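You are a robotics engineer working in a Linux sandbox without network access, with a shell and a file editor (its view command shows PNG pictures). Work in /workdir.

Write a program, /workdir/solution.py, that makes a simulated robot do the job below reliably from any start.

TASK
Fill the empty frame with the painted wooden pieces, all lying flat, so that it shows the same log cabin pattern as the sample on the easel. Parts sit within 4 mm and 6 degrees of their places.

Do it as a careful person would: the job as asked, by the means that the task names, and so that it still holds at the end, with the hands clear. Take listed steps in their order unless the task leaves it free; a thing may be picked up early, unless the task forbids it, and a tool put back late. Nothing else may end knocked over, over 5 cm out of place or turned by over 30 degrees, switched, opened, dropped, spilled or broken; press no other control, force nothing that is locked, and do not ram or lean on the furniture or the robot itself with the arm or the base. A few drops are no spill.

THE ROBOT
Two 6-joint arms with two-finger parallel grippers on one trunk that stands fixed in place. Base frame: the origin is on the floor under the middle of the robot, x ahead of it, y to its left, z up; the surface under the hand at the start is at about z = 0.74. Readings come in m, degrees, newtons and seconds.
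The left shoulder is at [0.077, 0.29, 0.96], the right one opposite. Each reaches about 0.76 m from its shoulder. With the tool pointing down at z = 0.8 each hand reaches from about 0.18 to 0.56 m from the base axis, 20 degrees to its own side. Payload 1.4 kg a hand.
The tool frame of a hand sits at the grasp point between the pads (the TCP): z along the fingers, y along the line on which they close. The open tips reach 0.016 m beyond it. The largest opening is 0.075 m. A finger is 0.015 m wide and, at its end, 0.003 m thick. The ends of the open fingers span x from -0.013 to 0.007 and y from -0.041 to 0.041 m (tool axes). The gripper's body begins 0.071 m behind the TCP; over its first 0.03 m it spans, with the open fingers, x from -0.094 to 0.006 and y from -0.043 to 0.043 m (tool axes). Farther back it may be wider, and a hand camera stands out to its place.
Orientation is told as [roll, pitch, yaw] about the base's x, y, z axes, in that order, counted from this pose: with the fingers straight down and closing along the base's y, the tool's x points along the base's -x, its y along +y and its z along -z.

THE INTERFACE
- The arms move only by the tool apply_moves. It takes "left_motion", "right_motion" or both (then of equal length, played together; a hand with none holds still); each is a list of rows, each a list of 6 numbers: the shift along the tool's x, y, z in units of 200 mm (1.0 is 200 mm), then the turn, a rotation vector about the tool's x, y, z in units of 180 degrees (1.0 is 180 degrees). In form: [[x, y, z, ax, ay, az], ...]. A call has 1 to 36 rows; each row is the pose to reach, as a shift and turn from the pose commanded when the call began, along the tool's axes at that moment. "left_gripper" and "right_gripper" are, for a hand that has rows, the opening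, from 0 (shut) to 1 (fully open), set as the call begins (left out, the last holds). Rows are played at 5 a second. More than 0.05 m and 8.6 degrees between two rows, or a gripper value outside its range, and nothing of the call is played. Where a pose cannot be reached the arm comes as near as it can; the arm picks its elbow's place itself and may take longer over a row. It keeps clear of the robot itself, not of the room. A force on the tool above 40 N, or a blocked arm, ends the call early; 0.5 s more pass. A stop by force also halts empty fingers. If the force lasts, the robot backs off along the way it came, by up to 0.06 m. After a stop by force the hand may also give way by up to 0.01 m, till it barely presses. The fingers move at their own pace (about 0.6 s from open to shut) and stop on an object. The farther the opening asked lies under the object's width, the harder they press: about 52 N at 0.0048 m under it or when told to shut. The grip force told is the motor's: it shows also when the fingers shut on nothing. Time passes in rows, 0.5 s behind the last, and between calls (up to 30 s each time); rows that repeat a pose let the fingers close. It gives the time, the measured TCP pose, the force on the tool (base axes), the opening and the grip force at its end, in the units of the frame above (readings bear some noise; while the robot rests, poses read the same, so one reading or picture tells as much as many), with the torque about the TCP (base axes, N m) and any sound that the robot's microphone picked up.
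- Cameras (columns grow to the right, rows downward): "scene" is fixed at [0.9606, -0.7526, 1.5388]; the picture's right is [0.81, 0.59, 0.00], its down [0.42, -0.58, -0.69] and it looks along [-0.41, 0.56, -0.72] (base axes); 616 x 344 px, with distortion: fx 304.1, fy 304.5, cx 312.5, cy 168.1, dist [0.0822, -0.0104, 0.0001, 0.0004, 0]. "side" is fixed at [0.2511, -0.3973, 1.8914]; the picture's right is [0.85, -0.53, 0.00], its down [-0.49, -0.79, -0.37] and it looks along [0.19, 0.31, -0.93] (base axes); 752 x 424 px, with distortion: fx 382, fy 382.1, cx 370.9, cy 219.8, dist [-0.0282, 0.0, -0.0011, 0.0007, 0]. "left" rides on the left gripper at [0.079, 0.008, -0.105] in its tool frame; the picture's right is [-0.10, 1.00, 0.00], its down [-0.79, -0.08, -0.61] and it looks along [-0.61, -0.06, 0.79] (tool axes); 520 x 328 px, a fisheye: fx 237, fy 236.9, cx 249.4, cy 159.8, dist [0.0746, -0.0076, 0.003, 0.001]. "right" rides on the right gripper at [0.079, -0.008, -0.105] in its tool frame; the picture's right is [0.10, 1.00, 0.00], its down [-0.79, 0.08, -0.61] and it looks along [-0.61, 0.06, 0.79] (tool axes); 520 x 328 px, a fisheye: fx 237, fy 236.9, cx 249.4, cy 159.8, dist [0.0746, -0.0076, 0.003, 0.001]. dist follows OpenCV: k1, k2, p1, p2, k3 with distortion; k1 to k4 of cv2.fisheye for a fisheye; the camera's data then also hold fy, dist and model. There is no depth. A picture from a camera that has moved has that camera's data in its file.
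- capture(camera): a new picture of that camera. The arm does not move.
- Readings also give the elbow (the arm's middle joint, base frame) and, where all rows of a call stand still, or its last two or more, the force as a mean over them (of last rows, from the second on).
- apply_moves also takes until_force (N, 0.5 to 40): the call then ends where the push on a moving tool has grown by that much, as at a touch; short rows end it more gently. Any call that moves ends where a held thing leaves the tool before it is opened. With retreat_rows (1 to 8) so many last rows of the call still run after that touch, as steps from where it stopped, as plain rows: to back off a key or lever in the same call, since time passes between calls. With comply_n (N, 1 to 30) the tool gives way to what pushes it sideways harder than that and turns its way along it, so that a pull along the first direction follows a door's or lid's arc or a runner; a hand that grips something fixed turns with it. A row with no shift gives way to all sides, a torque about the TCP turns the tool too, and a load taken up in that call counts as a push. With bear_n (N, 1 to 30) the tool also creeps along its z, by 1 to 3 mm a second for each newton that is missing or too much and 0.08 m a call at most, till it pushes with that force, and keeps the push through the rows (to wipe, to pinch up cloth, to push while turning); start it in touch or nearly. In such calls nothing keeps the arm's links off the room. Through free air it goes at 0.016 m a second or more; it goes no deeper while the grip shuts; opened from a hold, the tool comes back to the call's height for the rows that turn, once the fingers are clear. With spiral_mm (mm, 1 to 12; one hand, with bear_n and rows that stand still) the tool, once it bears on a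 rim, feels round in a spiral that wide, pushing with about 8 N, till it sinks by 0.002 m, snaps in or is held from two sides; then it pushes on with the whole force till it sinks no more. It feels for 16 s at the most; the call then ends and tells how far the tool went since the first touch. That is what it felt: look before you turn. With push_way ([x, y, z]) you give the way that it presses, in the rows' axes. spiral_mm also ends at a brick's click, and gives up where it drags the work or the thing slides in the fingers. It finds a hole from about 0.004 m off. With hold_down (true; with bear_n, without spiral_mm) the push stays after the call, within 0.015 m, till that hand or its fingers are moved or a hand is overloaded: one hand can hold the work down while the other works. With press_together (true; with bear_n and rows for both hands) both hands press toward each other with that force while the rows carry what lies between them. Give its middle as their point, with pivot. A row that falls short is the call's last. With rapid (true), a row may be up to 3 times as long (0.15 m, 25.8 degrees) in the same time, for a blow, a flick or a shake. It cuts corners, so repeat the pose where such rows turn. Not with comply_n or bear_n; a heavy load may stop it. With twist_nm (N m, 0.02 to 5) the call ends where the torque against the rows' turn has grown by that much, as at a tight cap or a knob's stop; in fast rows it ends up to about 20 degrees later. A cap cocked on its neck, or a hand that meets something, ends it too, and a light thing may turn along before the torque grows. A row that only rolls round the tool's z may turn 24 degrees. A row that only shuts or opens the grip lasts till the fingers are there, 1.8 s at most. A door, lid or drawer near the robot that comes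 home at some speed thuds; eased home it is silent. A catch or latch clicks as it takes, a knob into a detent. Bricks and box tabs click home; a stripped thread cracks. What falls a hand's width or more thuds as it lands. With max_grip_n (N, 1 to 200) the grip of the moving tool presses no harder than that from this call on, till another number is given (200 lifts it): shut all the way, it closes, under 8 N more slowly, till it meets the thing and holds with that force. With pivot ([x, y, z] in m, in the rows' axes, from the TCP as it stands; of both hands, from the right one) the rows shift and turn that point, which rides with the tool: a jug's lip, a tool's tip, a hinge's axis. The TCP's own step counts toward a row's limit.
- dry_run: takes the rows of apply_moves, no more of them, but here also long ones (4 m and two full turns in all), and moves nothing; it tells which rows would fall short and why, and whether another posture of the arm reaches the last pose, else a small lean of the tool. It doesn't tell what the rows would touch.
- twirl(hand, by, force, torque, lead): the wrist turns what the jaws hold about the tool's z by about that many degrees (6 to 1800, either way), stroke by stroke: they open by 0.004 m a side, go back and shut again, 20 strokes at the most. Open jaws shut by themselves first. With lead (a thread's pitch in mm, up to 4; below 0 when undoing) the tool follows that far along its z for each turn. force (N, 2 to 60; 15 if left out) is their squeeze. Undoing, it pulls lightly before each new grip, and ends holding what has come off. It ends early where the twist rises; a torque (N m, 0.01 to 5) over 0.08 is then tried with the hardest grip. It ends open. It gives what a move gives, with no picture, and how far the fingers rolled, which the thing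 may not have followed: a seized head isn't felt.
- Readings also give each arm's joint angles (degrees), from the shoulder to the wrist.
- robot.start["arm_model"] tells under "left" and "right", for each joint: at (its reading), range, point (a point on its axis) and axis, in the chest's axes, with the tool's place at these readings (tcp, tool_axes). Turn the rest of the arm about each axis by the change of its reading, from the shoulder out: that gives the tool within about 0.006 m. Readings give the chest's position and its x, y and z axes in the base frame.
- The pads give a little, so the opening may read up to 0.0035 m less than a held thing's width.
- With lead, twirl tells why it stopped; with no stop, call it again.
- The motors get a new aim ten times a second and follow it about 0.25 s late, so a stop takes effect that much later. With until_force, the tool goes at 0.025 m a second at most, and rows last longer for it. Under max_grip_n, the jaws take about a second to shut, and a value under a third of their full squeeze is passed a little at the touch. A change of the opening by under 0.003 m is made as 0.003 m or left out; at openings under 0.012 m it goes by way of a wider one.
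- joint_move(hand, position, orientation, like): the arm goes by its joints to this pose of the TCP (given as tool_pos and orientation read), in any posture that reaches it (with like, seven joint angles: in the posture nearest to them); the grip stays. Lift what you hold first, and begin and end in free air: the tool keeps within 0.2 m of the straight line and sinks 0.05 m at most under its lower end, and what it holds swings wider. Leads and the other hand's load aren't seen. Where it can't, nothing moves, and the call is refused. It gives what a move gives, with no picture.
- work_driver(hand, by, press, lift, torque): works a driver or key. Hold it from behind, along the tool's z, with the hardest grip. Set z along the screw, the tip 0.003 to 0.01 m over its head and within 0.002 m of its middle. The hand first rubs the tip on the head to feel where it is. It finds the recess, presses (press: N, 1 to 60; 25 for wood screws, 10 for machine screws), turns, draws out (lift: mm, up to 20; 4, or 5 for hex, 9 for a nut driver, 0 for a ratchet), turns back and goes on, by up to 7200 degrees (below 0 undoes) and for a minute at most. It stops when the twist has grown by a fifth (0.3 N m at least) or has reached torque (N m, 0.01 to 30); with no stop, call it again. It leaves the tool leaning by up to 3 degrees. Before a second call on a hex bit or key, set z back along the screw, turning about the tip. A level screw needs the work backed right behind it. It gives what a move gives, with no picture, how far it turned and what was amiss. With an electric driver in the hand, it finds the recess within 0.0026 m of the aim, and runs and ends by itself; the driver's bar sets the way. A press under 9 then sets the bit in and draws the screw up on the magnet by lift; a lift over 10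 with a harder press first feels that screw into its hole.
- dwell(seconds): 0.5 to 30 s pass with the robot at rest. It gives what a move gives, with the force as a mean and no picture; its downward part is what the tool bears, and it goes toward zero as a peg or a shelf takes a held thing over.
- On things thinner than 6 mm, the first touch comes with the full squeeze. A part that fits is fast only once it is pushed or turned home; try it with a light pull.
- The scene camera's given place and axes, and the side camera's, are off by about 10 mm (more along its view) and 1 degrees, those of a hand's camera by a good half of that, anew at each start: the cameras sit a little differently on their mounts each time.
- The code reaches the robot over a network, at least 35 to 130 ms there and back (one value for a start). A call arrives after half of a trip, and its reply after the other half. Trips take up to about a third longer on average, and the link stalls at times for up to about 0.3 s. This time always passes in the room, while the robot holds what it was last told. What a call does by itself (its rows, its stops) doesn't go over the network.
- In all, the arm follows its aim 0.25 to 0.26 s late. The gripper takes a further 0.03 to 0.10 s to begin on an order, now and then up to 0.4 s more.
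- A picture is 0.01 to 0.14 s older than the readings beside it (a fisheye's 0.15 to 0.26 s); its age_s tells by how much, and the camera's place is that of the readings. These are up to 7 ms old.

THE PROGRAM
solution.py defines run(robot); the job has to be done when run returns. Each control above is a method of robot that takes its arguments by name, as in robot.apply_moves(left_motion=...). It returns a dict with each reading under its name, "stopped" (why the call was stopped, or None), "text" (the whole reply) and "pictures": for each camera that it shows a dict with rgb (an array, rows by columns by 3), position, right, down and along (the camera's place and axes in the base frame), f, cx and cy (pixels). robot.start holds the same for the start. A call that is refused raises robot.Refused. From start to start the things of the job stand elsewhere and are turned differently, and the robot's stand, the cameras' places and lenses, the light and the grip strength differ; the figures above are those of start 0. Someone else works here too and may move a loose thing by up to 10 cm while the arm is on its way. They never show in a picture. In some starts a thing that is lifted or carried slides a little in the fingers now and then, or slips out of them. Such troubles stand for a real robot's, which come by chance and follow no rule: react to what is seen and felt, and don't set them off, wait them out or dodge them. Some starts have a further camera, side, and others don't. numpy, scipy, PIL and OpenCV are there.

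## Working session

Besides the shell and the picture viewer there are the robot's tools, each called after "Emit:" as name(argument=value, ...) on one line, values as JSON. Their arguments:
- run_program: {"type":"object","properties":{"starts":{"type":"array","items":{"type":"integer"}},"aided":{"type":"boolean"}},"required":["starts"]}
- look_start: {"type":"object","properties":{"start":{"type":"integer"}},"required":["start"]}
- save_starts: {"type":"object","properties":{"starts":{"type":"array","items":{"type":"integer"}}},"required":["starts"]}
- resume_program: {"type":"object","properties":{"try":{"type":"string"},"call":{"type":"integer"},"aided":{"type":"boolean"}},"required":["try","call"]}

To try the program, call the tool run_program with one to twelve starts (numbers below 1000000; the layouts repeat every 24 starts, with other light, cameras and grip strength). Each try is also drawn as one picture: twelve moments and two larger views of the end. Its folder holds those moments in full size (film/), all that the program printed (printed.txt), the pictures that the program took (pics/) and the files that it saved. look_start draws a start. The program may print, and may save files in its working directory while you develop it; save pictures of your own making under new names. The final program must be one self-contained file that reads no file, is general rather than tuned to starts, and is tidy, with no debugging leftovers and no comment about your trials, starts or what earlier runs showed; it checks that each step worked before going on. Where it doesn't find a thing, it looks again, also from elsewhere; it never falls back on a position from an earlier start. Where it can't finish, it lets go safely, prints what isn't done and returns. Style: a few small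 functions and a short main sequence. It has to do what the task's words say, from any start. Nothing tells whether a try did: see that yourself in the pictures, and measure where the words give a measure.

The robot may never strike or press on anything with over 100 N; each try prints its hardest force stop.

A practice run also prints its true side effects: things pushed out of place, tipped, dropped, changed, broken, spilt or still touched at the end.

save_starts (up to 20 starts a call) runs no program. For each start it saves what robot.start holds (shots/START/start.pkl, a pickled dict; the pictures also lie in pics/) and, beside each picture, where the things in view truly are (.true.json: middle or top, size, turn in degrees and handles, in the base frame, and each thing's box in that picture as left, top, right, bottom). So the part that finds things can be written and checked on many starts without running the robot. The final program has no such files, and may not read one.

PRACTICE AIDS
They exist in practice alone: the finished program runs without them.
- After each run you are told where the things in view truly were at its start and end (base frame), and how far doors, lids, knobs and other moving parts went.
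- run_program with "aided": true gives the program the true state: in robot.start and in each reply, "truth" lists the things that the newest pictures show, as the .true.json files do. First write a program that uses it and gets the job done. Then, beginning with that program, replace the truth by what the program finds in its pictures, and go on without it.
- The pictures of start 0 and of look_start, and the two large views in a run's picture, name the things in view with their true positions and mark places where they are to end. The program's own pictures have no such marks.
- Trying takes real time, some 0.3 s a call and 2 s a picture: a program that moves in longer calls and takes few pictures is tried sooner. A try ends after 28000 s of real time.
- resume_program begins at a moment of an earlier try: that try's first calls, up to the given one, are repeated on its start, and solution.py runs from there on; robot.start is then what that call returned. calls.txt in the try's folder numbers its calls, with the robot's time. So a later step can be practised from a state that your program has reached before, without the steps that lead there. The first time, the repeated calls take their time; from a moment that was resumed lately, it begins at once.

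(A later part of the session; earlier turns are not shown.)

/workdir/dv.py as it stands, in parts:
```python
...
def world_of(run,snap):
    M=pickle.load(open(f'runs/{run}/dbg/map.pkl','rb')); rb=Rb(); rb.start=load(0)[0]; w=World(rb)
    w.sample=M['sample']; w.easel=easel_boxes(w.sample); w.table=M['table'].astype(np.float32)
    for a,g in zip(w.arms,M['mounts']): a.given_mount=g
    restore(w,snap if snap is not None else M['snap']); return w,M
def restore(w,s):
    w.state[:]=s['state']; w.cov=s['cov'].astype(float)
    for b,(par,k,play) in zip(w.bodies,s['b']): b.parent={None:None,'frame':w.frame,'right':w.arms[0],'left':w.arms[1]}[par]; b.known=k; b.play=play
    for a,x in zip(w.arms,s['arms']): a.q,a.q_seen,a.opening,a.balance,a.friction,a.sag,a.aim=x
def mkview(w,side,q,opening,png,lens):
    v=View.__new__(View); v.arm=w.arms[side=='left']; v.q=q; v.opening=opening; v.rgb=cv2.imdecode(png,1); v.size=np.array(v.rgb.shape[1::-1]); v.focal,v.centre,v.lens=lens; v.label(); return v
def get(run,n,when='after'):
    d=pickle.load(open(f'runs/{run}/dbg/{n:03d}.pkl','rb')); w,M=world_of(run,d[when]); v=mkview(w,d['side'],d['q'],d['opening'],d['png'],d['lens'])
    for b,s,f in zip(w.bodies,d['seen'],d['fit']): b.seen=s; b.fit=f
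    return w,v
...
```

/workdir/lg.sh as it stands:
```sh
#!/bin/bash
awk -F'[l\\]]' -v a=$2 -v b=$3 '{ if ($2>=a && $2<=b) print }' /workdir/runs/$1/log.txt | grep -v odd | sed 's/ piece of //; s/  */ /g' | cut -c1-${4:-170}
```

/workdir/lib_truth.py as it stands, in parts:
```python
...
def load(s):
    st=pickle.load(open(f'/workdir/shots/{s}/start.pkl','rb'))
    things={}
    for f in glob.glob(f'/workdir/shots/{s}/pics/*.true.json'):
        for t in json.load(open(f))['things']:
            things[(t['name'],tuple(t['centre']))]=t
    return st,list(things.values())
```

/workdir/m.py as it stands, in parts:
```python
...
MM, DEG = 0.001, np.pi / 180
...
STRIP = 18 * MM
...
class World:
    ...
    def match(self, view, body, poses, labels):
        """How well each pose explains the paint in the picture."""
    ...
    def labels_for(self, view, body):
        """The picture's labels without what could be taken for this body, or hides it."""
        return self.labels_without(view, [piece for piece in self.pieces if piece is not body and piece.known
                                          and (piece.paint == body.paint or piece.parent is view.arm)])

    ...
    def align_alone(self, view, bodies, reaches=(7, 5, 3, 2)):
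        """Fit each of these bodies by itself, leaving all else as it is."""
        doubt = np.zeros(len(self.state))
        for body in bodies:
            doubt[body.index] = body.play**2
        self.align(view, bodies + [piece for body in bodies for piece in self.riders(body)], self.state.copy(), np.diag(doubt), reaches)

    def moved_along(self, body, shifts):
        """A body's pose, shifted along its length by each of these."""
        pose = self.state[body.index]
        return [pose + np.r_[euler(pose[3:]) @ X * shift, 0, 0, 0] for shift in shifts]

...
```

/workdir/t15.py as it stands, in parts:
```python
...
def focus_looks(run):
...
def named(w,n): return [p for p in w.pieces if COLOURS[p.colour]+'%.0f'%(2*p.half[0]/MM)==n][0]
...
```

View /workdir/v/a.png

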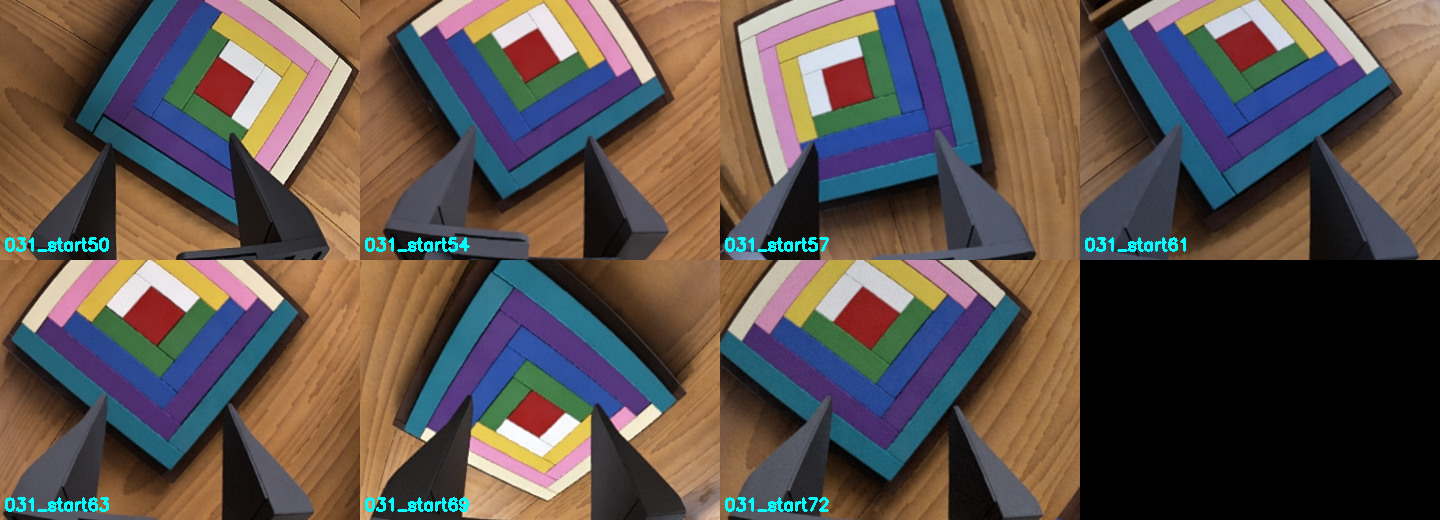

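```bash
cd /workdir && export OMP_NUM_THREADS=1 OPENBLAS_NUM_THREADS=1; cp src/*.py src_bak_r030/; ./lg.sh 031_start50 148 158 150 | grep -v "shut\|inspect" | sed 's/ dq .*\] / /' | sed -E 's/^\[c[0-9]+ //; s/ [0-9.]+s frame/ fr/' | head -24; cat > t26.py <<'P'
from dv import *
run=sys.argv[1]; k=int(sys.argv[2])
for n in map(int,sys.argv[3:]):
    w,v=get(run,n); p=w.pieces[k]; w.focus=p; t=[o for o in w.pieces if o.colour==p.colour and o is not p][0]
    w.align_alone(v,[p],(3,2)); a='%.2f/%.0f m%.2f'%(p.fit,p.shown,w.match(v,p,w.state[p.index][None],w.labels_for(v,p))[0]); pos=w.state[p.index].copy()
    p.known=False; t.known=True; t.play=p.play; out=[]
    for tr in w.moved_along(p,[-STRIP/2,0,STRIP/2]):
        w.state[t.index]=tr; w.align_alone(v,[t],(4,3,2)); out.append('%.2f/%.0f m%.2f'%(t.fit,t.shown,w.match(v,t,w.state[t.index][None],w.labels_for(v,t))[0]))
    print(n,v.arm.side[0],(pos[:3]/MM).round(),(pos[3:]/DEG).round(),a,'twin',out)
P
python t26.py 031_start69 13 8 9 10 11 12 13 14 15 19 20 25 26 27 28; python dv.py 031_start69 8 9 10 11 27 28
```

```text
l148] look r fr 1 0.85 [522.2 42.1] 2.4 held 1 0.79 [ 43.2 -0. -26.1] [ -0.2 -10.1 -180.3]
l148] glide [ 1.7 -0.2 -10.8] miss [-0. -1.1 -0.6] [-0. 0.1 -0.1] 
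l148] glide [0.7 8.6 0.6] miss [-0. -2.3 -1.4] [-0.2 0. -0.1] 
l148] glide [-0.1 6.3 1.4] miss [-1.1 -5.4 -0.7] [-0.7 0.6 -0.3] 
l148] glide [ 0. 0. 18.] miss [ 0.9 -1.2 -0.2] [-0.1 0.2 -0.1] 
l148] glide [ 0. 0. 30.] miss [ 0.2 -0.6 -1.1] [ 0.1 -0.1 0.1] 
l149] look r fr 1 0.87 [524.3 39.7] 2.1
l149] -> seat None gaps [ 5.9 0.7 1.7 5.9 1.4 -0.5] roll -2.1 fit 0.92
l149] examine cream162 mm
l150] look r fr 1 0.93 [523.6 39.7] 2.1
l150] -> examine None gaps [ 6.5 0.9 0. 6.5 1.4 -0. ] roll -0.0 fit 0.91
l150] push cream162 mm right in lean 24 [14. -0. 0.]
l151] look r fr 1 0.87 [523.6 39.6] 2.1
l151] glide [ 1.8 -0.6 -31. ] miss [-0.1 -1.7 0.3] [0.2 0.1 0.1] 
l152] look r fr 1 0.82 [523.6 39.6] 2.1
l152] glide [ 0.2 1.3 -18.7] miss [-0.7 -0.1 0.4] [ 0.1 -0.3 0. ] 
l152] glide [15.1 0.6 -0.4] miss [-2.5 0.1 0.6] [0.1 0.3 0.3] 
l152] glide [-8. -0.3 20. ] miss [0.4 0.7 0.4] [ 0.1 -0.2 -0.2] 
l152] glide [ 0. 0. 30.] miss [ 1. -1.3 0.5] [ 0.2 -0.2 -0. ] 
l153] look r fr 1 0.85 [523.4 39.9] 2.2
l153] -> push None gaps [ 1.4 -0.6 4.4 1.4 1.5 1.3] roll -0.9 fit 0.79
l153] examine cream162 mm
l154] look r fr 1 0.97 [523.1 40.1] 2.2
l154] -> examine None gaps [ 5.5 0.7 0. 5.5 1.5 -0. ] roll -0.0 fit 0.91
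8 l [306. 376. 749.] [-0. -0. 27.] 0.77/15 m1.00 twin ['0.86/10 m0.74', '0.69/11 m0.26', '0.62/15 m0.55']
9 l [306. 376. 749.] [-0. -0. 27.] 0.69/17 m1.00 twin ['0.82/10 m0.74', '0.64/10 m0.26', '0.59/17 m0.55']
10 r [ 365. -303.  749.] [-0. -0. 13.] 0.72/15 m0.85 twin ['0.80/15 m1.00', '0.65/15 m0.49', '0.64/15 m0.41']
11 r [ 366. -302.  749.] [-0. -0. 13.] 0.72/15 m0.85 twin ['0.82/17 m1.00', '0.65/15 m0.49', '0.68/15 m0.41']
12 l [308. 375. 749.] [-0. -0. 27.] 0.75/17 m1.00 twin ['0.88/10 m0.74', '0.48/15 m0.26', '0.64/17 m0.55']
13 l [307. 375. 749.] [-0. -0. 27.] 0.75/17 m1.00 twin ['0.86/10 m0.74', '0.67/11 m0.26', '0.63/17 m0.55']
14 r [ 350. -307.  749.] [-0. -0. 14.] 0.83/15 m0.85 twin ['0.70/10 m0.59', '0.71/10 m0.53', '0.94/15 m1.00']
15 r [ 349. -307.  749.] [ 0. -0. 13.] 0.62/15 m0.85 twin ['0.71/15 m0.41', '0.53/15 m0.49', '0.85/15 m1.00']
19 l [305. 384. 749.] [ 0. -0. 20.] 0.80/15 m1.00 twin ['0.88/10 m0.76', '0.69/10 m0.43', '0.65/15 m0.55']
20 l [306. 384. 749.] [ 0. -0. 20.] 0.78/17 m1.00 twin ['0.86/10 m0.74', '0.71/10 m0.26', '0.65/17 m0.55']
25 r [ 350. -306.  749.] [ 0. -0. 14.] 0.83/15 m0.85 twin ['0.70/10 m0.59', '0.71/10 m0.49', '0.94/15 m1.00']
26 r [ 349. -306.  749.] [ 0. -0. 13.] 0.66/15 m0.85 twin ['0.55/15 m0.41', '0.57/15 m0.49', '0.76/15 m1.00']
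27 r [269. 121. 752.] [ 1.  0. 60.] 0.86/15 m1.00 twin ['0.54/17 m0.55', '0.57/15 m0.26', '0.78/15 m0.55']
28 r [269. 121. 752.] [ 1.  0. 60.] 0.86/15 m1.00 twin ['0.84/11 m0.55', '0.58/15 m0.26', '0.79/15 m0.55']
```

View /workdir/v/a.png

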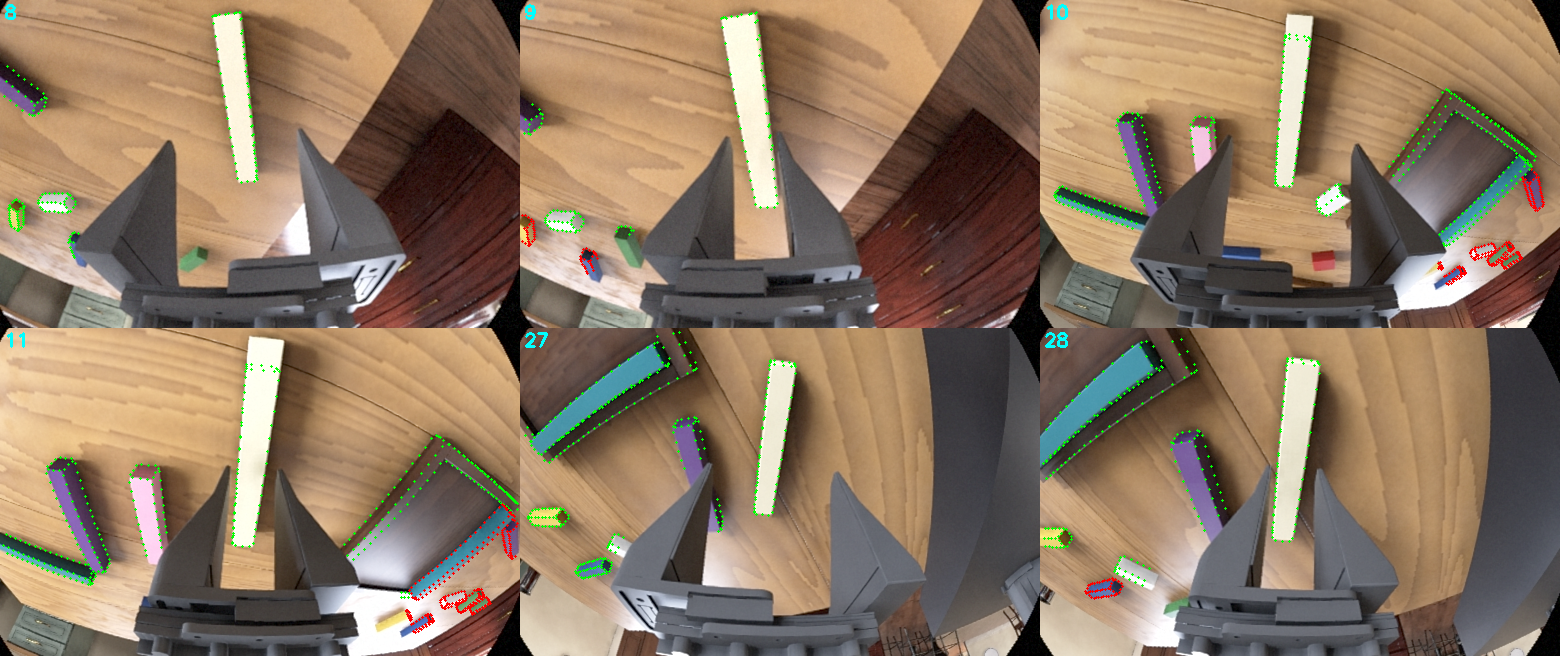

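```bash
cd /workdir && export OMP_NUM_THREADS=1 OPENBLAS_NUM_THREADS=1; cat > t27.py <<'P'
from dv import *
from t15 import focus_looks,named
rows=[]
for run in sorted(glob.glob('runs/031_*'))+['runs/026_start4','runs/026_start6','runs/026_start15','runs/026_start21']:
    run=run[5:]; w,M=world_of(run,None)
    for n,name,ctx in focus_looks(run):
        if run=='031_start69' and n in (10,11,14,15,25,26): continue
        d=pickle.load(open(f'runs/{run}/dbg/{n:03d}.pkl','rb')); restore(w,d['after']); p=named(w,name)
        t=[o for o in w.pieces if o.colour==p.colour and o is not p]
        if not t or p.parent or t[0].parent or not d['seen'][p.number] or not p.known: continue
        t=t[0]; v=mkview(w,d['side'],d['q'],d['opening'],d['png'],d['lens']); w.focus=p
        w.align_alone(v,[p],(2,)); a=(d['fit'][p.number],p.shown,w.match(v,p,w.state[p.index][None],w.labels_for(v,p))[0])
        p.known=False; t.known=True; t.play=p.play; out=[]
        for tr in w.moved_along(p,[-STRIP/2,STRIP/2]):
            w.state[t.index]=tr; w.align_alone(v,[t],(4,3,2)); out.append((t.fit,t.shown,w.match(v,t,w.state[t.index][None],w.labels_for(v,t))[0]))
        b=max(out,key=lambda o:o[0]+.4*o[2]); rows.append((run,n,name,*a,*b))
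A=np.array([r[3:] for r in rows]); print(len(A))
for lab,D in (('fit',A[:,0]-A[:,3]),('fit+.4m',A[:,0]-A[:,3]+.4*(A[:,2]-A[:,5])),('fit+m',A[:,0]-A[:,3]+A[:,2]-A[:,5]),('m',A[:,2]-A[:,5])):
    print(lab,np.percentile(D,[0,1,3,10,25,50]),(D<0).sum(),[(rows[i][0][4:],rows[i][1]) for i in np.argsort(D)[:4]])
P
python t27.py
```

```text
348
fit [-0.27 -0.11 -0.07  0.    0.07  0.11] 27 [('start15', 9), ('start69', 23), ('start69', 9), ('start69', 12)]
fit+.4m [-0.33 -0.07 -0.03  0.02  0.12  0.2 ] 23 [('start15', 9), ('start4', 11), ('start72', 2), ('start57', 1)]
fit+m [-0.42 -0.15 -0.09  0.05  0.23  0.34] 22 [('start15', 9), ('start63', 49), ('start72', 2), ('start57', 1)]
m [-0.34 -0.21 -0.08  0.04  0.16  0.26] 31 [('start63', 49), ('start63', 52), ('start61', 44), ('start72', 2)]
```

```bash
cd /workdir && ls && wc -l src/*.py && cat build.sh && cat mk.sh && cat src/e_world.py
```

```text
D.pkl
a2.py
a3.py
a4.py
all_truth.txt
blind.py
build.sh
cal0.py
cal1.py
cal2.py
cal3.py
cal4.py
cal_005_start0_right.pkl
cal_005_start24_right.pkl
cal_005_start48_right.pkl
cal_006_start0_left.pkl
cal_006_start0_right.pkl
cal_006_start24_left.pkl
cal_006_start24_right.pkl
dev_tail.py
dv.py
e1.py
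e2.py
easel.py
easels.pkl
ed.py
ev.sh
fin.py
fr1.py
fr2.py
g1.py
g2.py
id.pkl
kin.py
layouts.pkl
lg.sh
lib_truth.py
m.py
m1.txt
m2.txt
mk.sh
mock.py
off.py
pics
plot.py
q1.py
q2.py
r1.txt
r2.txt
reach.py
rp.py
runs
rv.py
shots
solution.py
src
src_bak_ctx5
src_bak_ctx6
src_bak_ctx7
src_bak_r030
src_old1
st.py
start0
surv.py
t1.py
t10.py
t11.py
t12.py
t13.py
t14.py
t15.py
t16.py
t17.py
t2.py
t26.py
t27.py
t3.py
t4.py
t5.py
t6.py
t7.py
t8.py
t9.py
teal.py
tri.py
tri2.py
v
vis0.py
x1.py
x2.py
x3.py
x4.py
x5.py
zoom.py
  126 src/a_base.py
  106 src/b_things.py
  121 src/c_view.py
  150 src/d_arm.py
  306 src/e_world.py
  220 src/f_survey.py
  246 src/g_plan.py
  409 src/h_act.py
 1684 total
#!/bin/bash
cd /workdir; cat src/[a-y]_*.py > solution.py; [ "$1" = final ] || cat dev_tail.py $1 >> solution.py; python -c "import ast;ast.parse(open('solution.py').read())"
#!/bin/bash
cd /workdir; ./build.sh; python -c "import off"; (python mock.py 0 1 2 3 4 5 6 7 8 9 10 11 > m1.txt 2>&1 &  python mock.py 12 13 14 15 16 17 18 19 20 21 22 23 > m2.txt 2>&1; wait); cat m1.txt m2.txt | sed -E 's/ (...[0-9]+):RS\b//g; s/ cre162:R?Sn\b//' | cut -c1-300
# ---------------------------------------------------------------- tracking

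# How far a body may be from its estimate: x, y, z, roll, pitch and yaw.
LYING = np.array([4 * MM, 4 * MM, 0.1 * MM, 0.1 * DEG, 0.1 * DEG, 4 * DEG])
LOOSE = np.array([3 * MM, 3 * MM, 4 * MM, 8 * DEG, 4 * DEG, 3 * DEG])
HELD = np.array([3 * MM, 0.3 * MM, 1.5 * MM, 0.5 * DEG, 2 * DEG, 0.3 * DEG])
SWELL = 0.1
SLIDES = np.array([-4, 4, -8, 8, -12, 12]) * MM


def best_of(score, mean, spread, rng, count=120, rounds=4):
    """Maximise a score by drawing ever closer round the best guesses."""
    for _ in range(rounds):
        guesses = mean + spread * rng.normal(size=(count, len(mean)))
        guesses[0] = mean
        scores = score(guesses)
        best = guesses[np.argsort(-scores, kind="stable")[:8]]
        mean, spread = best[0], 0.3 * spread + 0.7 * best.std(0)
    return mean, scores.max()


class World:
    """Kalman filter over the arms' errors and the poses of the frame and the pieces."""

    def __init__(self, robot):
        self.robot, self.rng = robot, np.random.default_rng(0)
        self.frame, self.pieces = make_frame(), make_pieces()
        self.bodies, self.in_order = [self.frame] + self.pieces, [self.pieces[number] for number in ORDER]
        self.state = np.zeros(48 + 6 * len(self.bodies))
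        self.cov = np.diag(np.r_[ARM_DOUBT, ARM_DOUBT, np.tile(LYING, len(self.bodies))] ** 2)
        self.arms = [Arm(robot, side, self.state[n:n + 24]) for side, n in (("right", 0), ("left", 24))]
        for n, arm in enumerate(self.arms):
            arm.index = 24 * n + np.arange(24)
        for n, body in enumerate(self.bodies):
            body.number, body.index = n, 48 + 6 * n + np.arange(6)
        self.edges = np.concatenate([body.edges for body in self.bodies])
        self.owner = np.concatenate([[body.number] * len(body.edges) for body in self.bodies])
        self.easel, self.sample, self.table, self.eye, self.focus = [], None, None, Z, None

    def origin(self, parent, state=None):
        """The axes that a body's pose is told in."""
        state = self.state if state is None else state
        if parent is None:
            return np.eye(3), np.zeros(3)
        if parent is self.frame:
            return self.pose(parent, state)
        R, p = parent.tool(error=state[..., parent.index])
        return R @ DOWN, p

    def local(self, body, state=None):
        state = self.state if state is None else state
        return euler(state[..., body.index[3:]]), state[..., body.index[:3]]

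    def pose(self, body, state=None):
        return chain(self.origin(body.parent, state), self.local(body, state))

    def put(self, body, pose, doubt, parent=None):
        """Start tracking a body afresh from this pose."""
        R, p = chain(invert(self.origin(parent)), pose)
        body.parent, body.known, body.play = parent, True, doubt
        self.state[body.index] = np.r_[p, angles_of(R)]
        self.cov[body.index] = self.cov[:, body.index] = 0
        self.stir(body, doubt)

    def stir(self, body, doubt):
        self.cov[body.index, body.index] += doubt**2

    def lose(self, piece):
        """Forget where a piece is, but for a hint where to look."""
        self.put(piece, self.pose(piece), LOOSE)
        piece.known = False

    def flatten(self, piece):
        """Take a piece that is nearly flat on the table, or on the frame's floor, to be quite flat."""
        off = self.state[piece.index[2:5]] - [(FLOOR if piece.parent else TABLE) + STRIP / 2, 0, 0]
        if 0.6 * off[0] + abs(off[1:]) @ piece.half[1::-1] < 3.5 * MM:
            jacobian = np.eye(len(self.state))[piece.index[2:5]]
            self.cov = self.correct(self.state.copy(), self.cov, jacobian, -off, LYING[2:5] ** -2)
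            piece.play = LYING
        return piece.play is LYING

    def seated(self):
        return [piece for piece in self.pieces if piece.parent is self.frame]

    def riders(self, body):
        """The pieces that go wherever this body goes."""
        return [piece for piece in self.pieces if piece.parent is body and piece is not self.focus]

    def boxes(self, without=()):
        """Axes, centre and half size of every box that the known things consist of."""
        loose = [(R, p + R @ centre, half) for body in self.bodies if body.known and body not in without
                 for R, p in [self.pose(body)] for centre, half in body.boxes]
        return [(np.eye(3), *STAND)] + self.easel + loose

    def clearance(self, points, margins=0.0, boxes=None):
        """For each set of points, its least distance from the boxes."""
        least = np.full(points.shape[:-2], 1.0)
        middle = points.mean(-2)
        span = norm(points - middle[..., None, :]).max(-1)
        for R, centre, half in boxes:
            near = norm(middle - centre) < span + norm(half) + 0.04
            gaps = box_distance((points[near] - centre) @ R, half) - margins
            least[near] = np.minimum(least[near], gaps.min(-1))
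        return least

    def covered(self, points, eye):
        """Which points lie behind something, seen from the eye."""
        R, centre, half = map(np.array, zip(*self.boxes()))
        start = unapply(R, eye - centre)
        way = np.einsum("bji,mj->mbi", R, points - eye) + 1e-12
        near, far = (-np.sign(way) * half - start) / way, (np.sign(way) * half - start) / way
        return ((near.max(-1) < np.minimum(far.min(-1), 1 - 1 * MM / norm(way))) & (far.min(-1) > 0)).any(1)

    def match(self, view, body, poses, labels):
        """How well each pose explains the paint in the picture."""
        eye_R, eye = view.arm.camera(view.q)
        R, p = chain(self.origin(body.parent), (euler(poses[:, 3:]), poses[:, :3]))
        local_eye = unapply(R, eye - p)
        point, _, outward, normal, extra = body.edges[body.edges[:, 3, 2] > 0].transpose(1, 0, 2)
        side_shown = local_eye @ outward.T > (point * outward).sum(1)
        outside = point + 3 * MM * outward - 2 * body.half * normal * side_shown[..., None]
        inside, paint = point - 3 * MM * outward, np.full(len(point), body.paint)
        share = extra[:, 0] / extra[:, 0].sum()
        counts = share * ((point * outward).sum(1) > 0)
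        if body is self.frame:
            for piece in self.riders(body):
                marks = chain(self.local(piece), (np.eye(3), (np.linspace(-0.8, 0.8, 6)[:, None] * X + Z) * piece.half))[1]
                inside, paint, share = np.r_[inside, marks], np.r_[paint, [piece.paint] * 6], np.r_[share, [0.02] * 6]
        within, beyond = (view.at(view.pixels((points - local_eye[:, None]) @ (R.transpose(0, 2, 1) @ eye_R)), labels)
                          for points in (inside, outside))
        shown = (within != HIDDEN) @ share
        return 2 * (within == paint) @ share - shown - (beyond == body.paint) @ counts

    def labels_without(self, view, pieces):
        """The picture's labels with the sample and these pieces painted out."""
        labels = view.labels.copy()
        for R, p, half in self.easel[:1] + [(*self.pose(piece), piece.half) for piece in pieces]:
            view.hide(labels, p + SIGNS * half @ R.T)
        return labels

    def labels_for(self, view, body):
        """The picture's labels without what could be taken for this body, or hides it."""
        return self.labels_without(view, [piece for piece in self.pieces if piece is not body and piece.known
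                                          and (piece.paint == body.paint or piece.parent is view.arm)])

    def guess(self, view, body, mean, spread):
        """The pose near this one that best explains the paint."""
        labels = self.labels_for(view, body)
        return best_of(lambda poses: self.match(view, body, poses, labels)
                       - 0.02 * norm((poses - mean) / spread), mean, spread, self.rng)

    def edge_pixels(self, view, states, rows, points):
        eye_R, eye = view.arm.camera(view.q, states[:, view.arm.index])
        pixels = np.zeros((len(states), len(rows), 2))
        for number in np.unique(self.owner[rows]):
            R, p = self.pose(self.bodies[number], states)
            mine = self.owner[rows] == number
            pixels[:, mine] = view.pixels((points[mine] @ R.transpose(0, 2, 1) + (p - eye)[:, None]) @ eye_R)
        return pixels

    def edges_in_sight(self, view, bodies):
        """Edge samples of these bodies that the camera sees, and whether it sees the face beyond them, too."""
        rows, creased, eye = [np.zeros(0, int)], [np.zeros(0, bool)], view.arm.camera(view.q)[1]
        for body in bodies:
            R, p = self.pose(body)
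            point, _, outward, normal, extra = body.edges.transpose(1, 0, 2)
            rim, inner, below = (p + (point - step) @ R.T for step in (0, outward * extra[:, 1:2], 0.6 * normal * extra[:, 2:]))
            good = (((eye - rim) * (normal @ R.T)).sum(1) > 0) & (view.at(view.project(rim)) != HIDDEN)
            good &= view.at(view.project(inner)) != HIDDEN
            good[good] = ~self.covered(inner[good], eye) & ~self.covered(rim[good], eye)
            rows.append(np.flatnonzero(self.owner == body.number)[good])
            creased.append(~self.covered(below[good], eye))
        return np.concatenate(rows), np.concatenate(creased)

    def correct(self, prior, cov, jacobian, residual, weight):
        """One Gauss-Newton step of the filter; gives the covariance that results."""
        weighted = jacobian.T * weight
        cov = np.linalg.solve(np.eye(len(prior)) + cov @ (weighted @ jacobian), cov)
        self.state[:] = prior + cov @ (weighted @ (residual + jacobian @ (self.state - prior)))
        return (cov + cov.T) / 2

    def align(self, view, bodies, prior, cov, reaches):
        """Fit the state to the edges in the picture; gives its covariance and notes how well each body fits."""
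        (rows, creased), result = self.edges_in_sight(view, bodies), cov
        point, tangent, outward, facing, extra = self.edges[rows].transpose(1, 0, 2)
        moves = np.zeros((37, len(prior)))
        moves[1 + np.arange(30), np.r_[view.arm.index, self.frame.index]] = 1e-6
        moves[31:, self.pieces[0].index[0]:] = 1e-6 * np.tile(np.eye(6), len(self.pieces))
        clear = agree = np.zeros(len(rows), bool)
        for reach in reaches if len(rows) else ():
            pixels = self.edge_pixels(view, self.state + moves, rows, point)
            inner, below, ahead = (self.edge_pixels(view, self.state[None], rows, point - step)[0]
                                   for step in (outward * extra[:, 1:2], facing * extra[:, 2:], -1e-4 * tangent))
            normal = (ahead - pixels[0])[:, ::-1] * [1, -1]
            normal /= norm(normal)[:, None]
            room = ((pixels[0] - inner) * normal).sum(1)
            normal *= np.where(room < 0, -1, 1)[:, None]
            found, strength = view.find_edges(pixels[0], inner, normal, reach)
            slopes = ((pixels[1:] - pixels[0]) * normal).sum(2).T / 1e-6
            jacobian = np.zeros((len(rows), len(prior)))
            jacobian[np.arange(len(rows))[:, None], 48 + 6 * self.owner[rows, None] + np.arange(6)] = slopes[:, 30:]
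            jacobian[:, np.r_[view.arm.index, self.frame.index]] = slopes[:, :30]
            offset, start = ((found - pixels[0]) * normal).sum(1) + SWELL, self.state.copy()
            # Where only a sliver of the next face shows, the edge found may be that face's far one.
            sliver = ((below - pixels[0]) * normal).sum(1) * creased
            offset -= sliver * ((0 < sliver) & (sliver < 7) & (offset > sliver / 2))
            clear, residual = abs(room) > 1.8, offset
            for _ in range(2):
                weight = 3 * clear * extra[:, 0] * np.clip(strength / 20 - 0.1, 0, 1) / (1 + (residual / (0.3 * reach)) ** 2)
                result = self.correct(prior, cov, jacobian, residual, weight)
                residual = offset - jacobian @ (self.state - start)
            agree = np.clip(strength / 8 - 0.3, 0, 1) * (abs(residual) < 1)
        for body in bodies:
            share = extra[:, 0] * clear * np.isin(self.owner[rows], [part.number for part in [body] + self.riders(body)])
            body.shown, body.fit = share.sum(), share @ agree / (share.sum() + 1)
        return result

    def align_alone(self, view, bodies, reaches=(7, 5, 3, 2)):
        """Fit each of these bodies by itself, leaving all else as it is."""
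        doubt = np.zeros(len(self.state))
        for body in bodies:
            doubt[body.index] = body.play**2
        self.align(view, bodies + [piece for body in bodies for piece in self.riders(body)], self.state.copy(), np.diag(doubt), reaches)

    def moved_along(self, body, shifts):
        """A body's pose, shifted along its length by each of these."""
        pose = self.state[body.index]
        return [pose + np.r_[euler(pose[3:]) @ X * shift, 0, 0, 0] for shift in shifts]

    def try_poses(self, view, body, trials, margin):
        """Fit a body from each of these poses, and keep the best by edges and paint if it wins by the margin."""
        fits, poses = [(body.fit, body.shown)], [self.state[body.index]]
        for trial in trials:
            self.state[body.index] = trial
            self.align_alone(view, [body], (4, 3, 2))
            fits.append((body.fit, body.shown))
            poses.append(self.state[body.index])
        merits = np.array(fits)[:, 0] + 0.4 * self.match(view, body, np.array(poses), self.labels_for(view, body))
        merits[0] += margin
        (body.fit, body.shown), self.state[body.index] = fits[merits.argmax()], poses[merits.argmax()]

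    def recover(self, view, body, mean):
        """Try a pose found by the paint, and poses that take one edge for its neighbour."""
        pose = self.state[body.index]
        guess, score = self.guess(view, body, mean, 2 * body.play)
        slides = self.moved_along(body, SLIDES) if body is self.focus else []
        self.try_poses(view, body, [guess] * int(score > 0.3) + slides, 0.08)
        if body is self.frame and body.shown > 18 and (len(self.riders(body)) < 2 or body.fit < 0.6):
            steps = euler(pose[3:]) @ body.flips @ X * (FRAME_OUT - FRAME_IN)
            self.try_poses(view, body, pose + np.c_[steps, 0 * steps], max(0.08, 0.78 - body.fit))
        self.stir(body, abs(self.state[body.index] - pose))

    def check_length(self, view, piece):
        """Weigh a loose piece against the other one of its colour; they swap places if that one keeps fitting better."""
        twin = next((other for other in self.pieces if other.colour == piece.colour and other is not piece), None)
        if twin is None or twin.parent or piece.parent:
            return
        before = self.state[twin.index], twin.known, twin.play
        piece.known, twin.known, twin.play, twin.fit = False, True, piece.play, 0.0
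        self.try_poses(view, twin, self.moved_along(piece, [-STRIP / 2, STRIP / 2]), 0)
        instead = self.pose(twin), twin.play
        piece.known, self.state[twin.index], twin.known, twin.play = True, *before
        piece.proof = min(piece.proof + piece.fit - twin.fit, 0.25)
        if piece.proof < -0.1:
            self.put(piece, self.pose(twin), LYING)
            piece.known, piece.seen, piece.proof, twin.proof = twin.known, False, 0.05, 0.05
            self.put(twin, *instead)

    def in_range(self, view, body):
        way = view.arm.camera(view.q)[1] - self.pose(body)[1]
        return body.known and norm(way) < 0.5 and way[2] > 0.35 * norm(way)

    def absorb(self, view, focus=None):
        """Bring the filter up to date with one picture, taking special care over one piece."""
        arm, self.focus = view.arm, focus
        passing, keep = arm.index[6:12], np.exp(-abs(view.q - arm.q_seen) / (15 * DEG))
        self.state[passing] *= keep
        self.cov[passing] *= keep[:, None]
        self.cov[:, passing] *= keep
        self.cov[passing, passing] += (1 - keep**2) * ARM_DOUBT[6:12] ** 2
        arm.q_seen, prior, self.eye = view.q, self.state.copy(), arm.camera(view.q)[1]
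        view.label()
        for body in self.bodies:
            body.shown = body.fit = 0.0
        for group in ([self.frame], self.pieces):
            group = [body for body in group if self.in_range(view, body)]
            self.align_alone(view, group)
            for body in group:
                if body.shown > 4 and body.fit < (0.85 if body is focus else 0.8 if body is self.frame else 0.65):
                    self.recover(view, body, prior[body.index])
        for body in self.bodies:
            body.seen = body.shown > 4 and body.fit > 0.45
            if not body.seen:
                self.state[body.index] = prior[body.index]
        seen = [body for body in self.bodies if body.seen]
        alone, fits = self.state.copy(), [body.fit for body in seen]
        cov = self.align(view, seen, prior, self.cov, (3, 3, 2))
        moved = [body for body, fit in zip(seen, fits) if body.fit < 0.7 * fit and fit > 0.65]
        if moved:
            for body in moved:
                self.stir(body, abs(alone - prior)[body.index] + 0.3 * body.play)
            self.state[:] = alone
            cov = self.align(view, seen, prior, self.cov, (3, 3, 2))
        self.cov = cov
```

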